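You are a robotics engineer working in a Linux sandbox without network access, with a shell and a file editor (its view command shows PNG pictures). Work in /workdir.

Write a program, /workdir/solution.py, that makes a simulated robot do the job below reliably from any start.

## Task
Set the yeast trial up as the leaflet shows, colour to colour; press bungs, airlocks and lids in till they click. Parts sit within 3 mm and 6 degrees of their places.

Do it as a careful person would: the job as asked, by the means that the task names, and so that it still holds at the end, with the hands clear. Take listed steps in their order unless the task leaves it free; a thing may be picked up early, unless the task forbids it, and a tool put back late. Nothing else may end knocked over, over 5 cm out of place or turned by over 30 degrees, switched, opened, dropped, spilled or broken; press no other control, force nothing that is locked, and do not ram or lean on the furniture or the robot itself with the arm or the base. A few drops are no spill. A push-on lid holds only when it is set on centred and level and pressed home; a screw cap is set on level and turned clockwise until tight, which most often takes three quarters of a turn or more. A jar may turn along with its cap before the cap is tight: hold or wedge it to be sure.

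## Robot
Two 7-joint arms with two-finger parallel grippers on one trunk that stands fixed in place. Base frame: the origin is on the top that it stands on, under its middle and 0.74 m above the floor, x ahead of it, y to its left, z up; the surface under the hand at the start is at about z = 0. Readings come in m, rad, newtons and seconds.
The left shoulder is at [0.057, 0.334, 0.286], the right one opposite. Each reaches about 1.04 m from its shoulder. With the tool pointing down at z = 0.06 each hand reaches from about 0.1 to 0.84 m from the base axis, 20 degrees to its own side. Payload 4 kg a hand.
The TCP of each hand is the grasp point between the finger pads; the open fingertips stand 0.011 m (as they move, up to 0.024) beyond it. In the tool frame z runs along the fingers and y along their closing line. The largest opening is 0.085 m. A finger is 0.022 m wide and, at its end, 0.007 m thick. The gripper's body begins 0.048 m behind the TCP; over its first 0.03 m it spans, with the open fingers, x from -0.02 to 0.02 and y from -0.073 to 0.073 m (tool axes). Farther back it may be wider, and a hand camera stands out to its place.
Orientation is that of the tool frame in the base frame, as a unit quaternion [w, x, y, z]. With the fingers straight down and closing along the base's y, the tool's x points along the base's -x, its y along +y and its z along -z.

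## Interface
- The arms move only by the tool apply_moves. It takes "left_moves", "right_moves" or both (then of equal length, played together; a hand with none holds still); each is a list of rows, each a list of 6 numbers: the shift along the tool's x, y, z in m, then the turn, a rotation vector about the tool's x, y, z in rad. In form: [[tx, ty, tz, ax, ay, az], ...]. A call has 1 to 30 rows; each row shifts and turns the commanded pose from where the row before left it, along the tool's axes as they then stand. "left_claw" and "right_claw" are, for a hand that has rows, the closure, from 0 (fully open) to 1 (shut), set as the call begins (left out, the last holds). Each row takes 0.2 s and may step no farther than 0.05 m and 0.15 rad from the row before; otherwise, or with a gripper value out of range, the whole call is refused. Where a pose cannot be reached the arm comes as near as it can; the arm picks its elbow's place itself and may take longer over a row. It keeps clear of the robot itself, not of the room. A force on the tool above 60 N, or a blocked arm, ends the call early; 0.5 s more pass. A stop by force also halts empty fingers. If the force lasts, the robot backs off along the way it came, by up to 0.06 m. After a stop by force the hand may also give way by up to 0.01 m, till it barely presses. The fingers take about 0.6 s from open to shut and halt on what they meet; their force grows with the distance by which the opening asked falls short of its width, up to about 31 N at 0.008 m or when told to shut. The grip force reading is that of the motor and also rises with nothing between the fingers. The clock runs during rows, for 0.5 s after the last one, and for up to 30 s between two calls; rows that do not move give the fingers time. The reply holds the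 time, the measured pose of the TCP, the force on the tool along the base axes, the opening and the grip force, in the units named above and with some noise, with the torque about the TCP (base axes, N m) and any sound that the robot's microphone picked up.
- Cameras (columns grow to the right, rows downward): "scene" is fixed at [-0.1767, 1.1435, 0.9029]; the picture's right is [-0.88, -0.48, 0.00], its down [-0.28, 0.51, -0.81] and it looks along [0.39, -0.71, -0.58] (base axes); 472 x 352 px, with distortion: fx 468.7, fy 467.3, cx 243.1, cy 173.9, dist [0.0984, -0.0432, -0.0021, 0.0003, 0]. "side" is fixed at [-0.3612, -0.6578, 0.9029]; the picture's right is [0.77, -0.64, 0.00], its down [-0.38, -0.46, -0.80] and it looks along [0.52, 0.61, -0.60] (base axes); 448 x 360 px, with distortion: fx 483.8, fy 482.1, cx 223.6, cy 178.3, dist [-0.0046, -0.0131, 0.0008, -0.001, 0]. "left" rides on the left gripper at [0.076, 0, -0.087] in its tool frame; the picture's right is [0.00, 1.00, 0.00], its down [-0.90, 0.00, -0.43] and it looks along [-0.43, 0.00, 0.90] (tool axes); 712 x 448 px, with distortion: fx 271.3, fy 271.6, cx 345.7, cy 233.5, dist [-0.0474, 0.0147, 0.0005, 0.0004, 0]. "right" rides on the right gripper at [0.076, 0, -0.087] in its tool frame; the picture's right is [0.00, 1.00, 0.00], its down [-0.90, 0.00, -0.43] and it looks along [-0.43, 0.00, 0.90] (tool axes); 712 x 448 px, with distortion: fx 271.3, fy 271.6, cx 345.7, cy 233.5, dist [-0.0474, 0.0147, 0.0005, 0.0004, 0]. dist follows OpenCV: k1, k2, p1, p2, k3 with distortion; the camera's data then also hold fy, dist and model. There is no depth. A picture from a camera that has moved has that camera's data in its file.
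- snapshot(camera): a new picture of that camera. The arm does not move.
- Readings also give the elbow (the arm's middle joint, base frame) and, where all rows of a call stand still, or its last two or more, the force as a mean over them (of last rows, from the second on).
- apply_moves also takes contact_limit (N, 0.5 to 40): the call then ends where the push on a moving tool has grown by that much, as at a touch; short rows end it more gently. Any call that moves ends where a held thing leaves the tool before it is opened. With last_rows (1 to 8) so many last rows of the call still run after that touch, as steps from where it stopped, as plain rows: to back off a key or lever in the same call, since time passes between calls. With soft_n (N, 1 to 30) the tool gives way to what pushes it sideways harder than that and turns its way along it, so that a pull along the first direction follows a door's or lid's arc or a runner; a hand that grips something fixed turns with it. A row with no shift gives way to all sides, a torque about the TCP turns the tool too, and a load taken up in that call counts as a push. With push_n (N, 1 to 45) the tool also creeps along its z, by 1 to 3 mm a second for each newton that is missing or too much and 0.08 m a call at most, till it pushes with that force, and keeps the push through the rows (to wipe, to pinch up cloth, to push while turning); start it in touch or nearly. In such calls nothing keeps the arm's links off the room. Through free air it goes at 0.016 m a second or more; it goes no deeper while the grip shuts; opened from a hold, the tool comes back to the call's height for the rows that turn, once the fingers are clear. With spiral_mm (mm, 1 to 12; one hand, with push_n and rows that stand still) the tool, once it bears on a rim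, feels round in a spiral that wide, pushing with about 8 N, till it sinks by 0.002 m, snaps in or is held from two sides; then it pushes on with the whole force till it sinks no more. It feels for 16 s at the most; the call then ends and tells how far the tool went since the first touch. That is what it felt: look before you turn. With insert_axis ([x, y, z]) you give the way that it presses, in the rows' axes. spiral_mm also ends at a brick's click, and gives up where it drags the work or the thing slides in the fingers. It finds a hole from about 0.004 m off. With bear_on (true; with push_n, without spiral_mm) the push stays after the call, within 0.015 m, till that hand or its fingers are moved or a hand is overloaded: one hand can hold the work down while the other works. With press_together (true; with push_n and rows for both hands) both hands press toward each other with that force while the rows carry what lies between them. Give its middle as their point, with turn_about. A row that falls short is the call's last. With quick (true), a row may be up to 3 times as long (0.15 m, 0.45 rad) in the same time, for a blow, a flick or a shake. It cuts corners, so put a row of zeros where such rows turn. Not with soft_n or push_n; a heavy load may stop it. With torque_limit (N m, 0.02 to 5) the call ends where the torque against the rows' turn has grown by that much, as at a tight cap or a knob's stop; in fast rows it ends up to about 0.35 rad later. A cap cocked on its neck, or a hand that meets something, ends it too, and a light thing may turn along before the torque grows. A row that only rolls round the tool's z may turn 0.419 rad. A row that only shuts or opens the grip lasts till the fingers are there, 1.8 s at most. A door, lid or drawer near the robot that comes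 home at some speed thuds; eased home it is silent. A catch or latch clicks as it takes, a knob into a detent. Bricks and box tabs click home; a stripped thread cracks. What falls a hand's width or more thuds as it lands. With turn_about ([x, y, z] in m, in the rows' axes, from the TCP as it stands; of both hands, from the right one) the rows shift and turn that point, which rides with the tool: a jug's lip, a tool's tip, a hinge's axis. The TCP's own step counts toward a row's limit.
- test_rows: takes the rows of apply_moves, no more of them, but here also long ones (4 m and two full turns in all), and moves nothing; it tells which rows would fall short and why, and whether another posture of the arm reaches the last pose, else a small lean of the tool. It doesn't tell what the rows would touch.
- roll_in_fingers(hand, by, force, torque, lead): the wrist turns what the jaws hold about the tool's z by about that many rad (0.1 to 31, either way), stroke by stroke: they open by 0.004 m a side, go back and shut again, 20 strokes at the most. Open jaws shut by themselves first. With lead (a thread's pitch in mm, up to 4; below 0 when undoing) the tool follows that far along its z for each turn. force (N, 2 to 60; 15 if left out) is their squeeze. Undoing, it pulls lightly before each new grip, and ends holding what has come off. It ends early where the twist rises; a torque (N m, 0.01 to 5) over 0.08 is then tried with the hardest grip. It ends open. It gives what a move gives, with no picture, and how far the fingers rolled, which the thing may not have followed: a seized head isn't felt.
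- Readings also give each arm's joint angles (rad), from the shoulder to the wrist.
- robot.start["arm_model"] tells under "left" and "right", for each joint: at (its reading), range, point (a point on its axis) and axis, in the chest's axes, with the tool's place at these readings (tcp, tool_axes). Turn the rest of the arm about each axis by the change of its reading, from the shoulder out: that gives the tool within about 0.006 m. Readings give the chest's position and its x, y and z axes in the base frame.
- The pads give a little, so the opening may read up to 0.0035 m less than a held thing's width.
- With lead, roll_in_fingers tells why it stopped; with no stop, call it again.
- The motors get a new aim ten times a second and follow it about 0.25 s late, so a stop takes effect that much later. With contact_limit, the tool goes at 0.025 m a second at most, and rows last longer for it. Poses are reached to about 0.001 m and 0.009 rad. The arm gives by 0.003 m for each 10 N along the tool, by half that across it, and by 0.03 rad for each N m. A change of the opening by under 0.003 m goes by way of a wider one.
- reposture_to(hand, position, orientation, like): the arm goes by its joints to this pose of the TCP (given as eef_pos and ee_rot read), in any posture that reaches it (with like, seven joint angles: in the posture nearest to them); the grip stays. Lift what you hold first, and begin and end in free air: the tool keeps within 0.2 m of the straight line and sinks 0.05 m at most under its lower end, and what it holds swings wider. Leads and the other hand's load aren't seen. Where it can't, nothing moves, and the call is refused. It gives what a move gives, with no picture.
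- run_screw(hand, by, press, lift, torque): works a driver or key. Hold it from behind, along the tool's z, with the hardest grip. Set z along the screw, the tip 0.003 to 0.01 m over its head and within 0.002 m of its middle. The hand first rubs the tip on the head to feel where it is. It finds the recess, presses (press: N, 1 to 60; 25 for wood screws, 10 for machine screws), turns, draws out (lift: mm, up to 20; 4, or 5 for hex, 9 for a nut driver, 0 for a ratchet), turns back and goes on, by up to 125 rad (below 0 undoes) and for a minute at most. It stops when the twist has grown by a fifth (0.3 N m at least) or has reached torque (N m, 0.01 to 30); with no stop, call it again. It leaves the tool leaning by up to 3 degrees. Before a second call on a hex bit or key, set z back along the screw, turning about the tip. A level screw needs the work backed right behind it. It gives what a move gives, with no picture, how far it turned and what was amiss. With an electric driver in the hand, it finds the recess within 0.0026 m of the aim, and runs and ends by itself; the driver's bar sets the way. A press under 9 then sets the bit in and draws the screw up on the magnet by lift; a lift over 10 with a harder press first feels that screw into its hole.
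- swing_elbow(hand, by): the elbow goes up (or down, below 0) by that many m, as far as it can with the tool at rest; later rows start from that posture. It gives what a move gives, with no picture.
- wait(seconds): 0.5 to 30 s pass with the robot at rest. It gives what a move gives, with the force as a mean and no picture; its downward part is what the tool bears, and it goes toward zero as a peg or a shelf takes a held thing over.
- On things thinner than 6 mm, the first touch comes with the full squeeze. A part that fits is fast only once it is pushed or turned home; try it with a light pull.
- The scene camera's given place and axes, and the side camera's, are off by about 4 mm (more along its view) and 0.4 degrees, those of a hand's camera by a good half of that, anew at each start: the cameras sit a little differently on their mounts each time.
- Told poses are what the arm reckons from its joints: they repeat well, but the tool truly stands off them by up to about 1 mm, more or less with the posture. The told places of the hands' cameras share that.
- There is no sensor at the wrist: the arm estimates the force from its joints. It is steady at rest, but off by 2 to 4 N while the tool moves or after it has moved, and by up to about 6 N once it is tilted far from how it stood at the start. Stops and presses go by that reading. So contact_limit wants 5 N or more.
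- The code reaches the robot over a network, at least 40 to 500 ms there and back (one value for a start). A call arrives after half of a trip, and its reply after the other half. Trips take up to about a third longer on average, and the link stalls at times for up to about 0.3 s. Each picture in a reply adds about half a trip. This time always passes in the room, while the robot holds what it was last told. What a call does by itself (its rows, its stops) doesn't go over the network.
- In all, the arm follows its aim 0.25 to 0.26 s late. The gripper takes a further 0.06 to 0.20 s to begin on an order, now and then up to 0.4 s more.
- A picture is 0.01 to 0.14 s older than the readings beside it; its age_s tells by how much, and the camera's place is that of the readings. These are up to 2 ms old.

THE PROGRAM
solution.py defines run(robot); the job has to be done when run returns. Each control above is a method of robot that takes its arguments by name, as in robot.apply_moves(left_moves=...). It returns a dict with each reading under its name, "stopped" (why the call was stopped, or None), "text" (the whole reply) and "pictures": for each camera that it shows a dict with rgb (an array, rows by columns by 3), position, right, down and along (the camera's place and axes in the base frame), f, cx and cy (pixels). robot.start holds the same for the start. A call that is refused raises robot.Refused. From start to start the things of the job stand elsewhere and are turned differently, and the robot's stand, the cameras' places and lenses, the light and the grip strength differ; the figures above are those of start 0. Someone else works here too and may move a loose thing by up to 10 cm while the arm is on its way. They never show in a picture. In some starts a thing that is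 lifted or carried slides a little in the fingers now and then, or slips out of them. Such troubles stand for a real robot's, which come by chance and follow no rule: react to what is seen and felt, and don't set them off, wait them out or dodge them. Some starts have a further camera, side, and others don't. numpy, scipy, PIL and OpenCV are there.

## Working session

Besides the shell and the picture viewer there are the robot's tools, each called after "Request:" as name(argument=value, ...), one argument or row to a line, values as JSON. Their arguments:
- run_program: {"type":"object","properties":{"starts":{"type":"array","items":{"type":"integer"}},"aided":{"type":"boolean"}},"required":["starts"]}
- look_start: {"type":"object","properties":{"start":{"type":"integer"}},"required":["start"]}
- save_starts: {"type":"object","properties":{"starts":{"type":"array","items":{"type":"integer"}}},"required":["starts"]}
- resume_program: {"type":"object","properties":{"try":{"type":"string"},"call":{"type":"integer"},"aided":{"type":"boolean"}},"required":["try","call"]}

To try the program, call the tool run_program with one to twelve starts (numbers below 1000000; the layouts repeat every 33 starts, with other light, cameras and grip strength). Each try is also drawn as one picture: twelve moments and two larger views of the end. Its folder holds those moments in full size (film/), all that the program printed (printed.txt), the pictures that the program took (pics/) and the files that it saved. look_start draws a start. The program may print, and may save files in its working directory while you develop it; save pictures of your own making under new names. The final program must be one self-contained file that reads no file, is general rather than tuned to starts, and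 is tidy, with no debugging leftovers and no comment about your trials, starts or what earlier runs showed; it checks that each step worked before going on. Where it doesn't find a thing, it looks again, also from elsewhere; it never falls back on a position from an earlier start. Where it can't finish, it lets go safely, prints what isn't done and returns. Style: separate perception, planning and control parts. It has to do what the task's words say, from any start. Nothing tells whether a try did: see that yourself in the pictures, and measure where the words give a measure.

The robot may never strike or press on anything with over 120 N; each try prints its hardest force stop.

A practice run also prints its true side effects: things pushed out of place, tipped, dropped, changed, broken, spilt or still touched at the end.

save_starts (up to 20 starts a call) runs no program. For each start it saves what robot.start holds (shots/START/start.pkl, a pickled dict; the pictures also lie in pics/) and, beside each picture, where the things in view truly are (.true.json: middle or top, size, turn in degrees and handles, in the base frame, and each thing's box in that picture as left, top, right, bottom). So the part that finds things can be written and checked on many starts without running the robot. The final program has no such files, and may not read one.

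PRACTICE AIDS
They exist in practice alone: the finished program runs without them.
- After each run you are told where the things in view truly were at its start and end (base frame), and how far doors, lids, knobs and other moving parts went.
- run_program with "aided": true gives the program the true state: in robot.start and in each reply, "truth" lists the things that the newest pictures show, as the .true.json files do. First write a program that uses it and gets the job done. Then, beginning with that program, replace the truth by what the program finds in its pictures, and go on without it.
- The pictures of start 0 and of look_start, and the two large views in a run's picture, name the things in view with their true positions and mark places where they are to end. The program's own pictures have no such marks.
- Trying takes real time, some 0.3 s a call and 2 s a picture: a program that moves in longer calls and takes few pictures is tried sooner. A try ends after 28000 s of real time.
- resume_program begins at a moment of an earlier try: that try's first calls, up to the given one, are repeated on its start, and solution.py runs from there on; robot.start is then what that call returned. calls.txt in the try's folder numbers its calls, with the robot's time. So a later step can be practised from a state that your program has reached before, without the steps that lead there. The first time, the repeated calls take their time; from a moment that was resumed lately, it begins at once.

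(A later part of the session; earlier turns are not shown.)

```bash
cd /workdir; cat src/b1_pictures.py src/b2_finding.py
```

```text
# =============================================================================
# Perception
# =============================================================================

PALE, ANY = 3, -1    # after the three colours: the channel for clear plastic, and for none
OPPONENTS = np.array([[0.33, 0.33, 0.33], [1.2, 0, -1.2], [0.9, -1.8, 0.9]], np.float32).T


def ramp(value, low, high):
    return np.clip((value - low) / (high - low), 0, 1)


def chroma(rgb):
    """Log ratios red over green and green over blue, which shade hardly changes."""
    logs = np.log(rgb.astype(np.float32) + 6)
    return logs[..., :2] - logs[..., 1:]


def gripper_solids(tool, opening):
    """What the gripper hides from its own camera."""
    side, tip = opening / 2, fingertip_reach(opening)
    solids = [Solid.box(tool, (-0.03, -0.075, -0.1), (0.022, 0.075, -0.037))]
    for mirror in (tool, tool @ frame(np.zeros(3), Z, -X)):
        solids += [Solid.box(mirror, (-0.012, side + 0.001, tip - 0.04), (0.012, side + 0.014, tip)),
                   Solid.box(mirror, (-0.02, side + 0.002, -0.06), (0.02, side + 0.038, tip - 0.036))]
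    return solids


class View:
    """A hand camera's picture, rid of distortion, and what each of its pixels looks like."""

    def __init__(self, picture, camera, occluders=()):
        self.focal = np.array([picture["f"], picture.get("fy", picture["f"])])
        self.centre = np.array([picture["cx"], picture["cy"]])
        matrix = np.vstack([np.column_stack([np.diag(self.focal), self.centre]), Z])
        self.size = np.array(picture["rgb"].shape[1::-1])
        maps = cv2.initUndistortRectifyMap(matrix, np.array(picture.get("dist", np.zeros(5))), None,
                                           matrix, self.size.tolist(), cv2.CV_32FC1)
        rgb = cv2.remap(picture["rgb"], *maps, cv2.INTER_CUBIC, borderMode=cv2.BORDER_REPLICATE)
        self.rgb = cv2.GaussianBlur(rgb, (0, 0), 0.6)
        self.camera = camera
        self.occluders = list(occluders)
        self.looks = None

    @property
    def eye(self):
        return self.camera[:3, 3]

    def project(self, points):
        """Pixel positions, and whether they lie in the picture."""
        local = (points - self.eye) @ self.camera[:3, :3]
        pixels = local[..., :2] / np.maximum(local[..., 2:], 1e-3) * self.focal + self.centre
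        return pixels, (local[..., 2] > 0.02) & np.all((pixels > 1) & (pixels < self.size - 2), axis=-1)

    def sees(self, points, solids=()):
        seen = self.project(points)[1]
        for solid in (*self.occluders, *solids):
            seen &= ~solid.hides(self.eye, points)
        return seen

    def pixels(self, picture, points):
        """What a picture like this view's has at these points, all of which lie in it."""
        column, row = np.round(self.project(points)[0]).astype(int).T
        return picture[row, column]

    def paint(self, mask, points, value):
        """Fill the convex outline of the points."""
        points = points[(points - self.eye) @ self.camera[:3, 2] > 0.015]
        if len(points) > 2:
            pixels = np.round(self.project(points)[0]).astype(np.int32)
            cv2.fillConvexPoly(mask, cv2.convexHull(pixels), value)

    def area(self, shown, hidden):
        """Mask of the pixels that show one of the first solids and none of the others."""
        mask = np.zeros(self.rgb.shape[:2], np.uint8)
        for solid in shown:
            self.paint(mask, solid.hull(), 1)
        for solid in (*self.occluders, *hidden):
            self.paint(mask, solid.hull(), 0)
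        return cv2.erode(mask, np.ones((3, 3), np.uint8))

    def classify(self, wood):
        """Rate each pixel as red, yellow, blue and pale, given the chroma of bare wood."""
        red_green, green_blue = np.moveaxis(chroma(self.rgb) - wood, -1, 0)
        warmth = red_green + green_blue
        red = ramp(red_green - 0.5 * green_blue, 0.22, 0.5)
        yellow = ramp(green_blue - 0.5 * red_green, 0.14, 0.36)
        blue = ramp(-warmth, 0.66, 0.95) * (1 - red)
        pale = ramp(-warmth, 0.1, 0.28) * (1 - np.maximum(red, blue))
        self.looks = (255 * np.dstack([red, yellow, blue, pale])).astype(np.uint8)

    def slopes(self):
        """How the colour changes to the right and downward, as a share of the brightness."""
        rgb = self.rgb.astype(np.float32)
        level = cv2.blur(rgb.mean(axis=2), (9, 9))[..., None] + 20
        return [cv2.Sobel(rgb @ OPPONENTS, cv2.CV_32F, *way, scale=0.25) / level for way in ((1, 0), (0, 1))]

    def outline_strength(self, outline, pose):
        """How plainly (0 to 1) edges run along the outline of a body at this pose.  Those that
        run down the picture count less, since the fingers have such edges, too."""
        points, outward, _ = outline(pose, self)
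        if len(points) < 10:
            return 0.0
        pixels = self.project(points)[0]
        x, y = unit(self.project(points + 0.001 * outward)[0] - pixels).T[..., None]
        right, down = (cv2.remap(slope, pixels[None].astype(np.float32), None, cv2.INTER_LINEAR)[0]
                       for slope in self.slopes)
        strength = np.maximum(norm(x * right + y * down) - 1.5 * norm(y * right - x * down), 0)
        return np.average(strength / (strength + 0.04), weights=0.15 + y[:, 0] ** 2)

    def edges_near(self, points, outward, channels, reach):
        """Edges that cross the lines through the points: offsets in pixels, their weights,
        and the size of a pixel.  An edge counts more if its channel fades outward."""
        pixel = (points - self.eye) @ self.camera[:3, 2] / self.focal[0]
        steps = np.arange(-reach - 2, reach + 3)
        spots = self.project(points[:, None] + (pixel[:, None] * outward)[:, None] * steps[:, None])[0]
        spots = spots.astype(np.float32)
        rgb = cv2.remap(self.rgb, spots, None, cv2.INTER_LINEAR, borderMode=cv2.BORDER_REPLICATE)
        rgb = rgb.astype(np.float32)
        contrast = norm((rgb[:, 2:] - rgb[:, :-2]) @ OPPONENTS) / (rgb.mean(axis=(1, 2))[:, None] + 20)
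        before, here, after = contrast[:, :-2], contrast[:, 1:-1], contrast[:, 2:]
        peak = (here > before) & (here >= after)
        offsets = steps[2:-2] + peak * 0.5 * (after - before) / np.maximum(2 * here - before - after, 1e-6)
        fades = np.full(here.shape, 0.3)
        if self.looks is not None:
            looks = cv2.remap(self.looks, spots, None, cv2.INTER_LINEAR, borderMode=cv2.BORDER_REPLICATE)
            looks = looks[np.arange(len(points)), :, channels] / 255
            fades = np.where(channels[:, None] == ANY, fades, ramp(looks[:, :-4] - looks[:, 4:], -0.05, 0.6))
        return offsets, peak * ramp(here, 0.04, 0.22) * (0.1 + 0.9 * fades), pixel


def align(pose, outline, views, about, spread, reaches=(8, 3), expected=None):
    """Move a pose till its outline lies on the edges in the views.

    outline(pose, view) gives the visible points, their outward directions and channels.
    spread is how far the expected pose is trusted: a 6 x 6 covariance of its shift and its
    turn about a point of the body.  Gives the pose and the share of its outline that is found.
    """
    expected = pose if expected is None else expected
    prior = np.linalg.inv(spread)
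    support = 0.0
    for reach in reaches:
        pivot = transform(pose, about[None])[0]
        found = []
        for view in views:
            points, outward, channels = outline(pose, view)
            if len(points) > 3:
                offsets, weights, pixel = view.edges_near(points, outward, channels, reach)
                rates = np.hstack([outward, np.cross(points - pivot, outward)]) / pixel[:, None]
                found.append((offsets, weights, rates))
        if not found:
            return pose, 0.0
        offsets, weights, rates = (np.concatenate(column) for column in zip(*found))
        back = np.append(transform(expected, about[None])[0] - pivot,
                         rotation_vector(expected[:3, :3] @ pose[:3, :3].T))
        change = np.zeros(6)
        for blur in np.geomspace(0.6 * reach, 0.2 * reach, 8):
            near = weights * np.exp(-0.5 * ((offsets - (rates @ change)[:, None]) / blur) ** 2)
            total = near.sum(axis=1)
            trust = total / (total + 0.25)
            targets = dot(near, offsets) / (total + 1e-9)
            weighted = rates.T * trust / (0.5 + blur) ** 2
            change = np.linalg.solve(weighted @ rates + prior, weighted @ targets + prior @ back)
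        pose = shifted(turned(pose, change[3:], pivot), change[:3])
        support = trust.mean() / 0.8
    return pose, support


def covariance(shift, turn, axes=np.eye(3)):
    """Spread of a pose from the standard deviations along, and about, these axes."""
    out = np.zeros((6, 6))
    out[:3, :3] = axes * np.square(shift) @ axes.T
    out[3:, 3:] = axes * np.square(turn) @ axes.T
    return out


def pad_outline(tool, view):
    """The sharp edges of the two pads of the open gripper, as an outline of the tool."""
    front, rear, tip, root = 0.011, -0.0108, 0.011, -0.0263
    face, seam, back = 0.0426, 0.0442, 0.0493
    segments = np.array([[(front, face, tip), (rear, face, tip)],
                         [(rear, face, tip), (rear, face, root)],
                         [(front, seam, tip), (front, seam, root)],
                         [(front, back, tip), (front, back, root)],
                         [(front, seam, root), (front, back, root)],
                         [(rear, face, root), (rear, face + 0.003, root)]])
    a, b = transform(tool, np.vstack([segments, segments * [1, -1, 1]])).transpose(1, 0, 2)
    points = a + np.linspace(0.2, 0.85, 10)[:, None, None] * (b - a)
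    outward = unit(np.cross(b - a, points - view.eye))
    return points.reshape(-1, 3), outward.reshape(-1, 3), np.full(points.size // 3, ANY)


def find_mount(pictures):
    """Where a hand's camera really sits on the tool, from pictures of its open fingers."""
    views = [View(picture, CAMERA_MOUNT) for picture in pictures]
    eye = CAMERA_MOUNT[:3, 3]
    spread = covariance([0.003] * 3, [0.002] * 3)
    guesses = np.array(list(itertools.product((-0.003, 0, 0.003), repeat=3)))
    fits = [align(frame(guess), pad_outline, views[:3], eye, spread, (6, 3), np.eye(4)) for guess in guesses]
    tool = max(fits, key=lambda fit: fit[1])[0]
    tool, support = align(tool, pad_outline, views, eye, spread, (3, 2), np.eye(4))
    return invert(tool) @ CAMERA_MOUNT, support


def part_outline(kind, colour, solids=()):
    """The outline function of a part: its silhouette, creases and changes of surface."""
    shape = SHAPES[kind]
    heights, radii, normals = shape.heights, shape.radii, shape.normals
    tint = COLOURS.index(colour) if colour else PALE
    own_channels = np.array([{"tint": tint, "label": tint, "hole": ANY}.get(surface, PALE)
                             for surface in shape.surfaces])
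    counts = np.maximum(12, (2 * np.pi * radii / 0.0025).astype(int))
    ring = np.repeat(np.arange(1, len(radii) - 1), counts[1:-1])
    ring_angles = np.concatenate([np.arange(count) * 2 * np.pi / count for count in counts[1:-1]])
    bend = normals[ring - 1, 0] * normals[ring, 1] - normals[ring - 1, 1] * normals[ring, 0]
    counts = np.ceil(np.diff(heights) / 0.0025).astype(int)
    face = np.repeat(np.arange(len(counts)), counts)
    share = np.concatenate([(np.arange(count) + 0.5) / max(count, 1) for count in counts])

    def outline(pose, view):
        local = frame(pose[:3, 3], pose[:3, 2], view.eye - pose[:3, 3] + 1e-6)
        eye = transform(invert(local), view.eye[None])[0]
        channels = own_channels
        if kind == "bell" and abs(pose[2, 2]) > 0.7:    # its wall then takes on the colour of the wood
            channels = np.where(normals[:, 0] > 0.5, ANY, PALE)

        # Rings, where a face toward the camera meets one away from it, or an unlike one.
        radial = heading(ring_angles)
        on_rings = radii[ring, None] * radial + heights[ring, None] * Z
        below, above = (normals[k, :1] * radial + normals[k, 1:] * Z for k in (ring - 1, ring))
        sight = unit(eye - on_rings)
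        lower, upper = dot(below, sight), dot(above, sight)
        rim = (lower * upper < 0) & (bend > 0.05)
        both = np.minimum(lower, upper) > 0.1
        seam = both & (channels[ring - 1] != channels[ring])
        crease = both & ~seam & (bend > 0.6)
        upper_counts = np.where(rim, upper > 0, channels[ring] == tint)
        side = np.where(rim[:, None], below + above,
                        np.cross(np.cross(Z, radial), above) * np.where(upper_counts, 1, -1)[:, None])
        across = unit(np.cross(np.cross(Z, radial), sight))
        across *= np.sign(dot(across, side))[:, None]
        kinds = np.where(crease, ANY, np.where(upper_counts, channels[ring], channels[ring - 1]))
        keep = rim | seam | crease
        found = [(on_rings[keep], across[keep], kinds[keep])]

        # Lines along the faces, where the line of sight grazes them.
        height = heights[face] + share * np.diff(heights)[face]
        radius = radii[face] + share * np.diff(radii)[face]
        cosine = (radius - normals[face, 1] / normals[face, 0] * (eye[2] - height)) / max(eye[0], 1e-6)
        keep = np.abs(cosine) < 0.98
        for sign in (-1, 1):
            radial = heading(sign * np.arccos(cosine[keep]))
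            found.append((radius[keep, None] * radial + height[keep, None] * Z,
                          normals[face[keep], :1] * radial + normals[face[keep], 1:] * Z,
                          channels[face[keep]]))
        points, outward, kinds = (np.concatenate(column) for column in zip(*found))

        rays = points + np.arange(0.003, shape.length, 0.005)[:, None, None] * unit(eye - points)
        inside = norm(rays[..., :2]) < np.interp(rays[..., 2], heights, radii) - 0.0007
        points = transform(local, points)
        keep = ~inside.any(axis=0) & view.sees(points, solids)
        return points[keep], outward[keep] @ local[:3, :3].T, kinds[keep]
    return outline


def holes_outline(solids=()):
    """The outline function of the holder: the rims of its three holes."""
    radial = np.tile(heading(np.arange(48) * np.pi / 24), (3, 1))
    rims = (Bench.HOLE_RADIUS * radial + Bench.HOLDER_TOP * Z
            + np.repeat([-1, 0, 1], 48)[:, None] * Bench.HOLE_PITCH * Y)

    def outline(pose, view):
        points, outward = transform(pose, rims), radial @ pose[:3, :3].T
        sight = unit(points - view.eye)
        outward = unit(np.cross(np.cross(Z, outward), sight))
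        keep = view.sees(points, solids)
        return points[keep], outward[keep], np.full(keep.sum(), ANY)
    return outline


class Evidence:
    """What a set of views shows at points in space, leaving out what is explained already."""

    def __init__(self, views, shown, hidden):
        self.views = list(views)
        self.masks = [view.area(shown, hidden) for view in self.views]
< truncated lines 288-322 >
...ed, 1, 0.4 + 1.2 * np.maximum(normals[..., 2], 0))
        total, weight = np.zeros(points.shape[:2] + (4,)), np.zeros(points.shape[:2])
        for view, looks, weights in self.samples(points):
            weights = weights * areas * np.maximum(dot(normals, unit(view.eye - points)), 0)
            total += looks * weights[..., None]
            weight += weights
        own, pale = total[..., :PALE], total[..., PALE:]
        fit = np.select([surfaces[:, None] == surface for surface in ("tint", "label", "juice")],
                        [own, 2 * own, np.maximum(pale, weight[..., None] * [0, 0.6, 0])], pale + 0.45 * own)
        factors = [fit[:, group].sum(axis=1) / (weight[:, group].sum(axis=1)[:, None] + 0.03 * areas[:, group].sum(axis=1)[:, None])
                   for group in (coloured, ~coloured) if group.any()]
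        return np.prod(np.minimum(factors, 1.1), axis=0) ** (1 / len(factors))


@functools.cache
def surface_samples(kind):
    """Points spread over a part, with their normals, shares of its area and surfaces."""
    shape = SHAPES[kind]
    spacing = np.sqrt(shape.radius * (shape.length + shape.radius) / 11)
    rows = []
    for k, surface in enumerate(shape.surfaces):
        rise, spread = np.diff(shape.heights)[k], np.diff(shape.radii)[k]
        area = np.hypot(rise, spread) * np.pi * (2 * shape.radii[k] + spread)
        count = int(np.ceil(area / spacing ** 2 * (1.7 if surface in ("tint", "label") else 1)))
        for i in range(count * (surface != "hole")):
            share, radial = (i + 0.5) / count, heading(np.array(len(rows) * 2.399963))
            radius = shape.radii[k] + share * spread
            rows.append((radius * radial + (shape.heights[k] + share * rise) * Z,
                         shape.normals[k, 0] * radial + shape.normals[k, 1] * Z,
                         area / count * radius / (shape.radii[k] + spread / 2), surface))
    points, normals, areas, surfaces = (np.array(column) for column in zip(*rows))
    return points, normals, areas / areas.sum(), surfaces


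def grid(low, high, step):
    x, y = np.meshgrid(np.arange(low[0], high[0], step), np.arange(low[1], high[1], step), indexing="ij")
    return np.stack([x, y, np.zeros_like(x)], axis=-1)


def wood_chroma(views):
    """The chroma of the table top, which takes up most of what lies ahead of the robot."""
    points = grid((0.14, -0.45), (0.46, 0.45), 0.008).reshape(-1, 3)
    samples = [view.pixels(view.rgb, points[view.sees(points)]) for view in views]
    return np.median(chroma(np.concatenate(samples)), axis=0)


def find_bench(views):
    """Look for three pale hole floors in a row with wood around them."""
    step = 0.004
    points = grid((0.1, -0.6), (0.7, 0.6), step)
    evidence = Evidence(views, [Solid.box(np.eye(4), (0, -0.8, -0.01), (0.8, 0.8, 0))], [])
    pale = evidence.mean_looks(points + Bench.HOLE_FLOOR * Z)[..., PALE].astype(np.float32)
    distance = norm(grid((-0.05, -0.05), (0.052, 0.052), step)[:25, :25] + [0.002, 0.002, 0])
    disc, ring = distance < 0.024, (distance > 0.036) & (distance < 0.05)
    holes = cv2.filter2D(pale, -1, (disc / disc.sum() - 1.5 * ring / ring.sum()).astype(np.float32))
    candidates = []
    for yaw in np.radians(np.arange(-30, 31, 3)):
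        dx, dy = heading(yaw + np.pi / 2)[:2] * Bench.HOLE_PITCH / step
        row = [cv2.warpAffine(holes, np.array([[1, 0, k * dy], [0, 1, k * dx]]), holes.shape[::-1])
               for k in (-1, 0, 1)]
        score = np.mean(row, axis=0) + np.min(row, axis=0)
        best = np.unravel_index(score.argmax(), score.shape)
        candidates.append((score[best], frame(points[best], Z, heading(yaw))))
    score, pose = max(candidates, key=lambda candidate: candidate[0])
    near = [view for view in views if norm(view.eye - pose[:3, 3]) < 0.52]
    pose, support = align(pose, holes_outline(), near, 0.05 * Z,
                          covariance([0.01, 0.01, 1e-5], [1e-5, 1e-5, 0.05]), (6, 3, 2))
    return Bench(pose) if score > 0.2 and support > 0.25 else None


def resting_poses(kind, bench, points, yaws=None):
    """Poses of a part with its middle over these points: upright, or lying along the yaws."""
    shape = SHAPES[kind]
    radius, half = shape.radius, shape.length / 2
    if yaws is None:
        axes, heights = Z, bench.height(points) + half
        if kind == "lid":    # over the board's edge it tips till its rim meets the table
            gap, outward = bench.off_board(points)
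            tilts = np.radians(np.linspace(39, 19, 11))
            gaps = Bench.BOARD_TOP / np.tan(tilts) - radius * np.cos(tilts) + half * np.sin(tilts)
            tilt = np.interp(gap, gaps, tilts) * (gap > 0) * (gap < radius)
            axes = np.cos(tilt)[:, None] * Z + np.sin(tilt)[:, None] * outward
            heights = bench.height(points) + half * np.cos(tilt) + radius * np.sin(tilt)
    else:
        bearing = points + heading(yaws) * shape.length * {"airlock": 0.08, "bottle": -0.1}.get(kind, 0)
        radius, slope = (0.012, 0.1) if kind == "bung" else (radius, 0)
        axes, heights = unit(heading(yaws) + slope * Z), bench.height(bearing) + radius
    return frame(points * [1, 1, 0] + heights[:, None] * Z - half * axes, axes)


def flipped(kind, pose):
    """The part in the same place, end for end."""
    return frame(transform(pose, SHAPES[kind].length * Z[None])[0], -pose[:3, 2])


class Fitter:
    """Fits loose parts to what a set of views shows."""

    def __init__(self, views, bench, known):
        self.views, self.bench = list(views), bench
        self.solids = [solid for part in known for solid in part.solids()]
        stand = [replace(solid, half=np.add(solid.half, 0.004)) for solid in bench.stand]
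        self.evidence = Evidence(views, [bench.table], [bench.holder, *stand, *self.solids])

    def add(self, part):
        self.solids += part.solids()
        self.evidence.explain(part.solids())

    def match(self, kind, colour, pose):
        """How well the part fits there; a place that suits another colour better counts as none."""
        scores = self.evidence.match(kind, pose[None])[0]
        own = scores[COLOURS.index(colour)] if colour else scores.min()
        return own if colour is None or own >= scores.max() else -1.0

    def confirms(self, part):
        """Whether the part shows in the views, within a few millimetres of where it is known."""
        if self.match(part.kind, part.colour, part.pose) > 0.55:
            return True
        pose, support = self.settle(part.kind, part.colour, part.pose)
        return support > 0.33 and norm(Part(part.kind, part.colour, pose).middle - part.middle) < 0.008

    def _rest(self, kind, pose):
        """The pose at rest that is nearest to this one."""
        middle, axis = transform(pose, SHAPES[kind].length / 2 * Z[None]), pose[:3, 2]
        if abs(axis[2]) < 0.6:
            return resting_poses(kind, self.bench, middle, np.arctan2(axis[1:2], axis[:1]))[0]
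        upright = resting_poses(kind, self.bench, middle)[0]
        return upright if axis[2] > 0 else flipped(kind, upright)

    def settle(self, kind, colour, pose, reaches=(6, 3)):
        """Gives the best pose near this one, and how much of its outline is found."""
        middle = SHAPES[kind].length / 2 * Z
        point = transform(pose, middle[None])
        fixed = [solid for solid in (self.bench.board, *self.bench.furniture, *self.solids)
                 if solid.distance(point[0]) < 0.15]
        views = sorted(self.views, key=lambda view: norm(view.eye - point[0]) + 0.3 * ~view.sees(point, fixed)[0])
        outline = part_outline(kind, colour, fixed)

        def fit(start, rise, lean, reaches):
            spread = covariance([0.01, 0.01, rise], [lean, lean, 0.3])
            return align(start, outline, views[:4], middle, spread, reaches)

        def fit_at_rest(start, reaches):
            start = self._rest(kind, start)
            if not Part(kind, colour, start).leans:
                return fit(start, 0.0001, 0.002, reaches)
            return fit(self._rest(kind, fit(start, 0.001, 0.03, reaches)[0]), 0.0003, 0.02, (3, 2))
        loose = fit(pose, 0.003, 0.1, reaches)[0]
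        level, support = max(fit_at_rest(loose, (4, 2)), fit_at_rest(pose, reaches), key=lambda result: result[1])
        if self._may_lean(kind, loose):
            loose, loose_support = fit(loose, 0.002, 0.1, (3, 2))
            if 0.85 * loose_support > support and self._may_lean(kind, loose):
                return loose, loose_support
        return level, support

    def right_way_round(self, part):
        """The part's pose, end for end if need be.  Bells and lids have the same outline both ways,
        but a bell's open end is darker than its side, and a lid's has a dark groove."""
        shape, votes, ring = part.shape, 1.0, heading(np.arange(8) * np.pi / 4)
        end = 0.004 * ring + shape.length / 2 * Z
        if part.kind == "bell":
            side = shape.radius * X + np.linspace(-1, 1, 8)[:, None] * shape.length / 3 * Z
            probes, dark = np.vstack([end, side]), 0.36 if part.lies else 0.8
        elif part.kind == "lid":
            probes, dark = np.vstack([end + 0.0102 * ring, end]), 0.75
        else:
            return part.pose
        for view in self.views:
            sight = view.eye - part.middle
            facing = unit(sight) @ part.axis
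            points = transform(frame(part.middle, np.copysign(1, facing) * part.axis, sight), probes)
            if view.sees(points, self.bench.furniture + self.solids).all():
                shades = 1 + np.median(view.pixels(view.rgb, points).reshape(2, -1), axis=1)
                closed = np.clip(np.log(shades[0] / shades[1] / dark), -0.5, 0.5)
                votes += np.sign(facing) * closed * ramp(abs(facing), 0.3, 0.5) / dot(sight, sight)
        return part.pose if votes > 0 else flipped(part.kind, part.pose)

    def _may_lean(self, kind, pose):
        """Whether the part, at this pose, keeps above the ground and has something to lean on."""
        shape, bench = SHAPES[kind], self.bench
        rings = shape.radii[1:-1, None, None] * heading(np.arange(12) * np.pi / 6) + shape.heights[1:-1, None, None] * Z
        points = transform(pose, rings.reshape(-1, 3))
        ground = bench.height(points)
        propped = np.ptp(ground) > 0 or clearance(points, 0, bench.furniture + self.solids) < 0.004
        return propped and np.min(points[:, 2] - ground * (np.ptp(ground) == 0)) > -0.002


class Search(Fitter):
    """Finds loose parts on the table."""

    LEAST_MATCH = 0.45
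    RING = heading(np.arange(8) * np.pi / 4)

    def __init__(self, views, bench, known, around=None, radius=1.0):
        super().__init__(views, bench, known)
        low, high = np.array(bench.TABLE)
        self.points = transform(bench.pose, grid(low, high, 0.007).reshape(-1, 3))
        if around is not None:
            self.points = self.points[norm((self.points - around)[:, :2]) < radius]
        self.random = np.random.default_rng(0)

    def _guesses(self, kind):
        """Rows of x, y and yaw, which is NaN for upright, wherever there is more than wood."""
        shape, rows = SHAPES[kind], []
        channels = {"lid": slice(PALE), "bung": slice(PALE), "bell": slice(PALE, None)}.get(kind, slice(None))
        for lying in (False, True):
            height = shape.radius if lying else shape.length * 0.85
            points = self.points + (self.bench.height(self.points) + height)[:, None] * Z
            filled = self.evidence.mean_looks(points)[:, channels].sum(axis=1)
            spots = points[filled > 0.45, :2][::3 if kind == "bottle" else 1]
            yaws = np.arange(12) * np.pi / 6 if lying else [np.nan]
            rows += [np.column_stack([spots, np.full(len(spots), yaw)]) for yaw in yaws]
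        return np.vstack(rows)

    def _poses(self, kind, rows):
        points = np.column_stack([rows[:, :2], np.zeros(len(rows))])
        return np.where(np.isnan(rows[:, 2:, None]), resting_poses(kind, self.bench, points),
                        resting_poses(kind, self.bench, points, np.nan_to_num(rows[:, 2])))

    def _match(self, kind, rows):
        scores = np.empty((len(rows), 3))
        for k in range(0, len(rows), 400):
            poses = self._poses(kind, rows[k:k + 400])
            middles = transform(poses, SHAPES[kind].length / 2 * Z[None])
            taken = clearance(middles, 0, self.bench.furniture + self.solids) < 0.004
            scores[k:k + 400] = np.where(taken[:, None], -1, self.evidence.match(kind, poses))
            if kind == "bell":    # a sheen on the wood is pale, too, but all around
                around = self.evidence.mean_looks(middles + 0.03 * self.RING)[..., PALE]
                scores[k:k + 400] -= 0.7 * np.median(around, axis=1, keepdims=True)
        return scores

    def _climb(self, kind, row, channel):
        for scale in (1.5, 1, 0.5):
            rows = row + self.random.normal(size=(30, 3)) * [0.004, 0.004, 0.2] * scale
            rows[0] = row
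            row = rows[self._match(kind, rows)[:, channel].argmax()]
        return self._poses(kind, row[None])[0]

    def find(self, kind, colours, least_support):
        """The parts of this kind that are to be seen, one at the most for each colour given."""
        rows, colours, found = self._guesses(kind), list(colours), []
        scores, upright = self._match(kind, rows), np.isnan(rows[:, 2])
        for _ in range(len(colours) + 6):
            channels = [COLOURS.index(colour) if colour else 0 for colour in colours]
            if not colours or not len(rows) or scores[:, channels].max() < 0.7 * self.LEAST_MATCH:
                break
            best, choice = np.unravel_index(scores[:, channels].argmax(), (len(rows), len(channels)))
            colour, channel = colours[choice], channels[choice]
            near = norm(rows[:, :2] - rows[best, :2]) < 0.02
            starts = [self._climb(kind, rows[group][scores[group, channel].argmax()], channel)
                      for group in (near & upright, near & ~upright) if group.any()]
            if kind == "bung":
                starts += [flipped(kind, start) for start in starts]
            fits = [self.settle(kind, colour, start) for start in starts]
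            fits = [(pose, support, self.match(kind, colour, pose)) for pose, support in fits]
            pose, support, score = max(fits, key=lambda fit: fit[1] + 0.4 * fit[2])
            if score < self.LEAST_MATCH - 0.12 * (support > 0.52) or support < least_support:
                scores[near, channel] = -1
                continue
            found.append(Part(kind, colours.pop(choice), pose, views=self.views))
            found[-1].pose = self.right_way_round(found[-1])
            self.add(found[-1])
            near = norm(rows[:, :2] - rows[best, :2]) < SHAPES[kind].length + 0.05
            scores[near] = np.minimum(scores[near], self._match(kind, rows[near]))
        return found
```

```bash
cd /workdir; sed -n 78,122p src/b2_finding.py; cat src/b3_eyes.py src/c1_kinematics.py
```

```text
    """What a set of views shows at points in space, leaving out what is explained already."""

    def __init__(self, views, shown, hidden):
        self.views = list(views)
        self.masks = [view.area(shown, hidden) for view in self.views]

    def explain(self, solids):
        for view, mask in zip(self.views, self.masks):
            for solid in solids:
                view.paint(mask, solid.hull(), 0)

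    def samples(self, points):
        """For each view that has any of the points: it, their looks (0 to 1) and weights."""
        for view, mask in zip(self.views, self.masks):
            pixels, inside = view.project(points)
            if inside.any():
                column, row = np.moveaxis(np.round(pixels * inside[..., None]).astype(int), -1, 0)
                offset = points - view.eye
                yield (view, view.looks[row, column] / np.float32(255),
                       inside * mask[row, column] * 0.3 ** 2 / dot(offset, offset))

    def mean_looks(self, points):
        total, weight = np.zeros(points.shape[:-1] + (4,)), np.full(points.shape[:-1], 0.02)
        for _, looks, weights in self.samples(points):
            total += looks * weights[..., None]
            weight += weights
        return total / weight[..., None]

    def visible(self, kind, pose):
        """The largest share of a part that any of the views would show."""
        points = transform(pose, surface_samples(kind)[0])
        return max((np.mean(weights > 0) for _, _, weights in self.samples(points)), default=0.0)

    def match(self, kind, poses):
        """How well a part fits at these poses (0 to 1), for each of the three colours."""
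        points, normals, areas, surfaces = surface_samples(kind)
        points, normals = transform(poses, points), normals @ np.swapaxes(poses[:, :3, :3], 1, 2)
        coloured = np.isin(surfaces, ("tint", "label"))
        # Pale plastic takes on the colour of the wood unless it faces up.
        areas = areas * np.where(coloured, 1, 0.4 + 1.2 * np.maximum(normals[..., 2], 0))
        total, weight = np.zeros(points.shape[:2] + (4,)), np.zeros(points.shape[:2])
        for view, looks, weights in self.samples(points):
            weights = weights * areas * np.maximum(dot(normals, unit(view.eye - points)), 0)
            total += looks * weights[..., None]
            weight += weights
def read_holder(views, bench, solids):
    """The colours of the labels on the holder's front, from the left."""
    patch = np.array([(-0.0465, y, z) for y in np.linspace(-0.03, 0.03, 13) for z in np.linspace(0.02, 0.042, 6)])
    seen = np.zeros((3, 3))
    for index, view in itertools.product(range(3), views):
        points = transform(bench.pose, patch + (1 - index) * Bench.HOLE_PITCH * Y)
        facing = -unit(view.eye - points[0]) @ bench.pose[:3, 0]
        looks = view.pixels(view.looks, points[view.sees(points, solids)])
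        seen[index] += max(facing - 0.15, 0) * looks[:, :PALE].sum(axis=0) / (255 * len(patch))
    # Labels that are hidden leave the order that the leaflet shows, which is that of COLOURS.
    order = max(itertools.permutations(range(3)), key=lambda order: (seen + 0.02 * np.eye(3))[range(3), order].sum())
    return tuple(COLOURS[k] for k in order)


class Eyes:
    """Takes pictures with the hand cameras and keeps the scene up to date with them."""

    # What is plain to see comes first and is then left out.  A bell may look like a bit of anything.
    SEARCH_ORDER = [*itertools.product((0.46, 0.34), ("bottle", "airlock", "lid", "bung")), (0.42, "bell")]

    def __init__(self, body, arms, scene):
        self.body, self.arms, self.scene = body, arms, scene
        self.mounts, self.wood = {}, {}

    def shot(self, hand):
        """A picture, the tool pose that goes with it, and what of the robot is in its way."""
        picture, other = self.body.picture(hand), other_hand(hand)
        tool = frame(picture["position"], picture["along"], picture["right"]) @ invert(CAMERA_MOUNT)
        tool[:3, 3] = self.body.pose(hand)[:3, 3]
        occluders = (gripper_solids(tool, self.body.opening(hand)) + CAMERA_POST
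                     + [arm.column() for arm in self.arms.values()]
                     + self.arms[other].solids(self.body.joints(other))
                     + self.arms[hand].solids(self.body.joints(hand))[:1])
        return picture, tool, occluders

    def calibrate(self, hand, shots):
        """Find the camera's true place and its colour cast from shots with open fingers."""
        mount, support = find_mount([picture for picture, _, _ in shots])
        self.mounts[hand] = mount if support > 0.3 else CAMERA_MOUNT
        self.wood[hand] = wood_chroma([View(picture, tool @ mount, occluders) for picture, tool, occluders in shots])

    def view(self, hand, shot=None):
        picture, tool, occluders = shot or self.shot(hand)
        view = View(picture, tool @ self.mounts[hand], occluders)
        view.tool = tool
        view.classify(self.wood[hand])
        return view

    def discover(self, views, around=None, radius=1.0):
        """Search the views for the parts that are missing, and add those that are found."""
        search = Search(views, self.scene.bench, self.scene.parts + self.scene.doubted, around, radius)
        for least_support, kind in self.SEARCH_ORDER:
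            if self.scene.missing(kind):
                self.scene.parts += search.find(kind, self.scene.missing(kind), least_support)

    def vanished(self, view, but=()):
        """The loose parts that this view should show and doesn't."""
        gone = []
        for part in self.scene.loose():
            if part in but or norm(part.middle - view.eye) > 0.4:
                continue
            others = [other for other in self.scene.parts if other is not part]
            fitter = Fitter([view], self.scene.bench, [other for other in others if norm(other.middle - view.eye) < 0.5])
            if fitter.evidence.visible(part.kind, part.pose) > 0.6 and not fitter.confirms(part):
                gone.append(part)
        return gone

    def refit(self, part, view):
        """Fit a loose part anew with a closer view.  Tells whether it is still about there."""
        others = [other for other in self.scene.parts if other is not part and norm(other.middle - part.middle) < 0.25]
        pose, support = Fitter([view], self.scene.bench, others).settle(part.kind, part.colour, part.pose, (14, 6, 3))
        if support < 0.3:
            return False
        shift = norm(Part(part.kind, part.colour, pose).middle - part.middle)
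        part.views = [view] + (part.views[:13] if shift < 0.005 else [])
        fitter = Fitter(part.views, self.scene.bench, others)
        part.pose, support = fitter.settle(part.kind, part.colour, pose, (4, 3))
        part.pose = fitter.right_way_round(part)
        return support > 0.3 and fitter.match(part.kind, part.colour, part.pose) > 0.3

    def orient(self, part, views):
        """Settle which way round a loose part is, with these further views of it."""
        part.views = views + part.views
        others = [other for other in self.scene.parts if other is not part]
        part.pose = Fitter(part.views, self.scene.bench, others).right_way_round(part)

    def in_hand(self, part, view, expected):
        """The pose on the tool of the part between the fingers, and how plainly it shows.
        The pads centre it and leave it free to slide along them.  A long part may swing, too;
        a short one shows too little to tell a swing from a slide."""
        outline, tool = part_outline(part.kind, part.colour), view.tool
        expected, long = tool @ expected, part.shape.long
        ends = np.outer([0, part.shape.length], Z)
        pivot = np.clip((tool[:3, 3] - expected[:3, 3]) @ expected[:3, 2], 0, part.shape.length) * Z
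        shift, swing = ((0.003, 0.0004, 0.003), 0.1) if long else ((0.0002, 0.0003, 0.001), 0.005)
        spread = covariance(shift, (0.005, swing, 0.005), tool[:3, :3])

        def slide(pose):
            return norm(transform(pose, ends) - transform(expected, ends)).mean()

        def fit(start, freedom, reaches):
            """Gives a rating, in which a slide counts as unlikely, and the pose."""
            pose = align(start, outline, [view], pivot, spread * freedom ** 2, reaches)[0]
            return view.outline_strength(outline, pose) - 0.1 * np.tanh(slide(pose) / 0.006), pose
        fits = [fit(expected, 0.1, (3, 2)), fit(expected, 0.3, (6, 3, 2)), fit(expected, 1, (8, 4, 2))]
        if max(rating for rating, _ in fits) < 0.7:
            swings = (-0.2, 0, 0.2) if long else (0,)
            fits += [fit(shifted(turned(expected, swing * tool[:3, 1], tool[:3, 3]), by * tool[:3, 2]),
                         0.3 if long else 1, (6, 3, 2)) for swing in swings for by in np.linspace(-0.009, 0.009, 7)]
        rating, pose = max(fits, key=lambda result: result[0])
        if long and slide(pose) > 0.0015:
            pose = fit(pose, 1.5, (4, 3, 2, 2))[1]
        return invert(tool) @ pose, rating

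    def refit_stack(self, part, views):
        """Measure the topmost part of a stack.  Gives the share of its outline that is found."""
        hiding = [self.scene.bench.holder]
        for other in self.scene.parts:
            inside = (part.kind, part.placed) == ("bell", other.placed)
            if other.placed and other is not part and other.kind != "bell" and not inside:
                hiding += other.solids()
        top = part.shape.length * Z
        expected = frame(part.top * [1, 1, 0] + (Bench.HOLE_FLOOR + part.shape.seat) * Z)
        spread = covariance([0.003, 0.003, 0.001], [0.015, 0.015, 0.015])
        outline = part_outline(part.kind, part.colour, hiding)
        pose, support = align(part.pose, outline, views, top, spread, (8, 4, 2), expected)
        if support > 0.25:
            part.pose = pose
        return support

    def refit_holder(self, views):
        """The holder's pose as these views have it, which is how their hand has to go."""
        bench = self.scene.bench
        hiding = [solid for part in self.scene.parts if part.placed for solid in part.solids()]
        pose, support = align(bench.pose, holes_outline(hiding), views, Bench.HOLDER_TOP * Z,
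                              covariance([0.002, 0.002, 0.001], [1e-5, 1e-5, 0.005]), (6, 3, 2))
        return pose if support > 0.25 else bench.pose


# =============================================================================
# Planning
# =============================================================================


def finger_spheres(opening):
    """Spheres (x, y, z, radius) in the tool frame that stand for the fingers and their links."""
    side, tip = opening / 2, fingertip_reach(opening)
    rows = [(x, side + y, tip, 0) for x in (-0.011, -0.004, 0.004, 0.011) for y in (0, 0.007)]
    rows += [(x, side + y, tip - back, 0) for x in (-0.011, 0.011) for y in (0, 0.012) for back in (0.007, 0.02)]
    rows += [(x, side + 0.007, tip - back, 0.007) for x in (-0.005, 0.005) for back in (0.012, 0.024, 0.036)]
    joint = np.array([0, side + 0.018, tip - 0.053, 0.013])
    knuckle = np.array([0, *(np.interp(opening, (0, 0.048, 0.085), values) for values in
                             ((0.048, 0.054, 0.055), (-0.064, -0.076, -0.087))), 0.014])
    links = np.linspace(joint, knuckle, 3)
    rows += [*links, *(link + (x, 0.005, 0, -0.005) for link in links for x in (-0.008, 0.008))]
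    rows += [(x, side + 0.002, tip - 0.052, 0.01) for x in (-0.01, 0.01)]
    return np.vstack([rows, np.array(rows) * [1, -1, 1, 1]])


HAND_SPHERES = np.array([
    (0, -0.022, -0.08, 0.022), (0, 0, -0.08, 0.022), (0, 0.022, -0.08, 0.022),                  # palm
    (0, 0, -0.115, 0.042), (0, 0, -0.15, 0.046), (0, 0, -0.19, 0.05), (0, 0, -0.23, 0.05),      # wrist
    (0.082, 0, -0.1, 0.026), (0.05, 0, -0.118, 0.022), (-0.037, 0, -0.1, 0.026),                # camera
    (0.05, -0.022, -0.175, 0.036), (0.05, 0.022, -0.175, 0.036)])


class Arm:
    """Kinematics of one arm.  The methods work on whole batches of postures."""

    LINK_RADIUS = 0.06

    def __init__(self, start, hand):
        model = start["arm_model"][hand]
        chest = np.array(start["chest axes"], float)
        origin = np.array(start["chest position"])
        self.zero = np.array(model["at"])
        self.low, self.high = np.array(model["range"]).T
        self.points = np.array(model["point"]) @ chest + origin
        self.axes = unit(np.array(model["axis"]) @ chest)
        tool_axes = np.array(model["tool_axes"]) @ chest
        self.tool = frame(np.array(model["tcp"]) @ chest + origin, tool_axes[2], tool_axes[0])
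        self.skews = np.array([np.cross(np.eye(3), axis) for axis in self.axes])
        self.foot = self.points[0] * [1, 1, 0]
        self.rest = np.array([0, 0.35, 0, 1.5, 0, 1.3, 0])

    def forward(self, q):
        """Tool poses, and a point on each joint's axis with that axis."""
        change = np.atleast_2d(q) - self.zero
        sin, cos = np.sin(change)[..., None, None], np.cos(change)[..., None, None]
        turns = np.eye(3) + sin * self.skews + (1 - cos) * (self.skews @ self.skews)
        pose = np.tile(np.eye(4), (len(change), 1, 1))
        points, axes = np.empty((2, len(change), 7, 3))
        for i in range(7):
            points[:, i] = pose[:, :3, :3] @ self.points[i] + pose[:, :3, 3]
            axes[:, i] = pose[:, :3, :3] @ self.axes[i]
            pose[:, :3, :3] = pose[:, :3, :3] @ turns[:, i]
            pose[:, :3, 3] = points[:, i] - pose[:, :3, :3] @ self.points[i]
        return pose @ self.tool, points, axes

    def solve(self, q, goals, rounds=6, any_roll=False):
        """Postures near q for these poses, by least joint motion, and which were reached."""
        q = np.array(np.broadcast_to(q, (len(goals), 7)))
        for i in range(rounds + 1):
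            pose, points, axes = self.forward(q)
            if any_roll:
                turn = np.cross(pose[:, :3, 2], goals[:, :3, 2])
                turn = unit(turn) * angle_between(pose[:, :3, 2], goals[:, :3, 2])[:, None]
            else:
                turn = rotation_vector(goals[:, :3, :3] @ np.swapaxes(pose[:, :3, :3], 1, 2))
            error = np.hstack([goals[:, :3, 3] - pose[:, :3, 3], turn])
            if i == rounds or np.all(np.abs(error) < 2e-4):
                break
            rates = np.concatenate([np.cross(axes, pose[:, None, :3, 3] - points), axes], axis=2)
            square = np.swapaxes(rates, 1, 2) @ rates + 0.02 ** 2 * np.eye(6)
            step = (rates @ np.linalg.solve(square, error[..., None]))[..., 0]
            q += step * np.minimum(1, 0.4 / (np.abs(step).max(axis=1, keepdims=True) + 1e-9))
            q[:, :6] = np.clip(q[:, :6], self.low[:6], self.high[:6])
        if any_roll:
            roll = np.arctan2(dot(np.cross(pose[:, :3, 0], goals[:, :3, 0]), axes[:, 6]),
                              dot(pose[:, :3, 0], goals[:, :3, 0]))
            q[:, 6] = (q[:, 6] + roll + np.pi) % (2 * np.pi) - np.pi
        return q, (norm(error) < 0.002) & (self.room(q) > 0.04)

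    def posture(self, goals):
        """The elbow-up postures for these poses, and which were reached."""
        return self.solve(self.rest, goals, rounds=20, any_roll=True)

    def follow(self, q, poses):
        """The postures that one arm passes as it tracks the poses, or None where it can't."""
        postures = []
        for pose in poses:
            q, reached = self.solve(q, pose[None])
            if not reached[0]:
                return None
            postures.append(q[0])
        return np.array(postures)

    def alike(self, a, b):
        """Whether two postures for one pose have the elbow and the wrist about the same."""
        elbows = self.forward([a, b])[1][:, 3]
        return norm(elbows[0] - elbows[1]) < 0.07 and np.abs(a - b)[3:].max() < 0.45

    def room(self, q):
        """How far the nearest joint is from its limit; a stretched elbow counts as one."""
        return np.minimum(np.minimum(q - self.low, self.high - q).min(axis=-1), q[..., 3] - 0.25)

    def link_centres(self, points):
        """Centres of spheres along the upper arm, the forearm and the wrist."""
        spans = ((1, 3, (0.45, 0.63, 0.82)), (3, 5, (0, 0.2, 0.4, 0.6, 0.8)), (5, 6, (0, 0.35)))
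        return np.stack([points[:, a] + share * (points[:, b] - points[:, a])
                         for a, b, shares in spans for share in shares], axis=1)

    def column(self):
        return Solid.rod(self.foot, self.foot + 0.34 * Z, 0.052)

    def solids(self, q):
        """The arm with its hand, as an obstacle."""
        (pose,), (points,), _ = self.forward(q)
        tcp, along = pose[:3, 3], pose[:3, 2]
        links = [Solid.rod(points[a] - 0.05 * unit(points[b] - points[a]),
                           points[b] + 0.05 * unit(points[b] - points[a]), self.LINK_RADIUS)
                 for a, b in ((1, 3), (3, 5))]
        return links + [Solid.rod(points[5], tcp - 0.1 * along, self.LINK_RADIUS),
                        Solid.box(pose, (-0.06, -0.078, -0.21), (0.105, 0.078, -0.045)),
                        Solid.box(pose, (-0.02, -0.075, -0.05), (0.02, 0.075, 0.026))]
```

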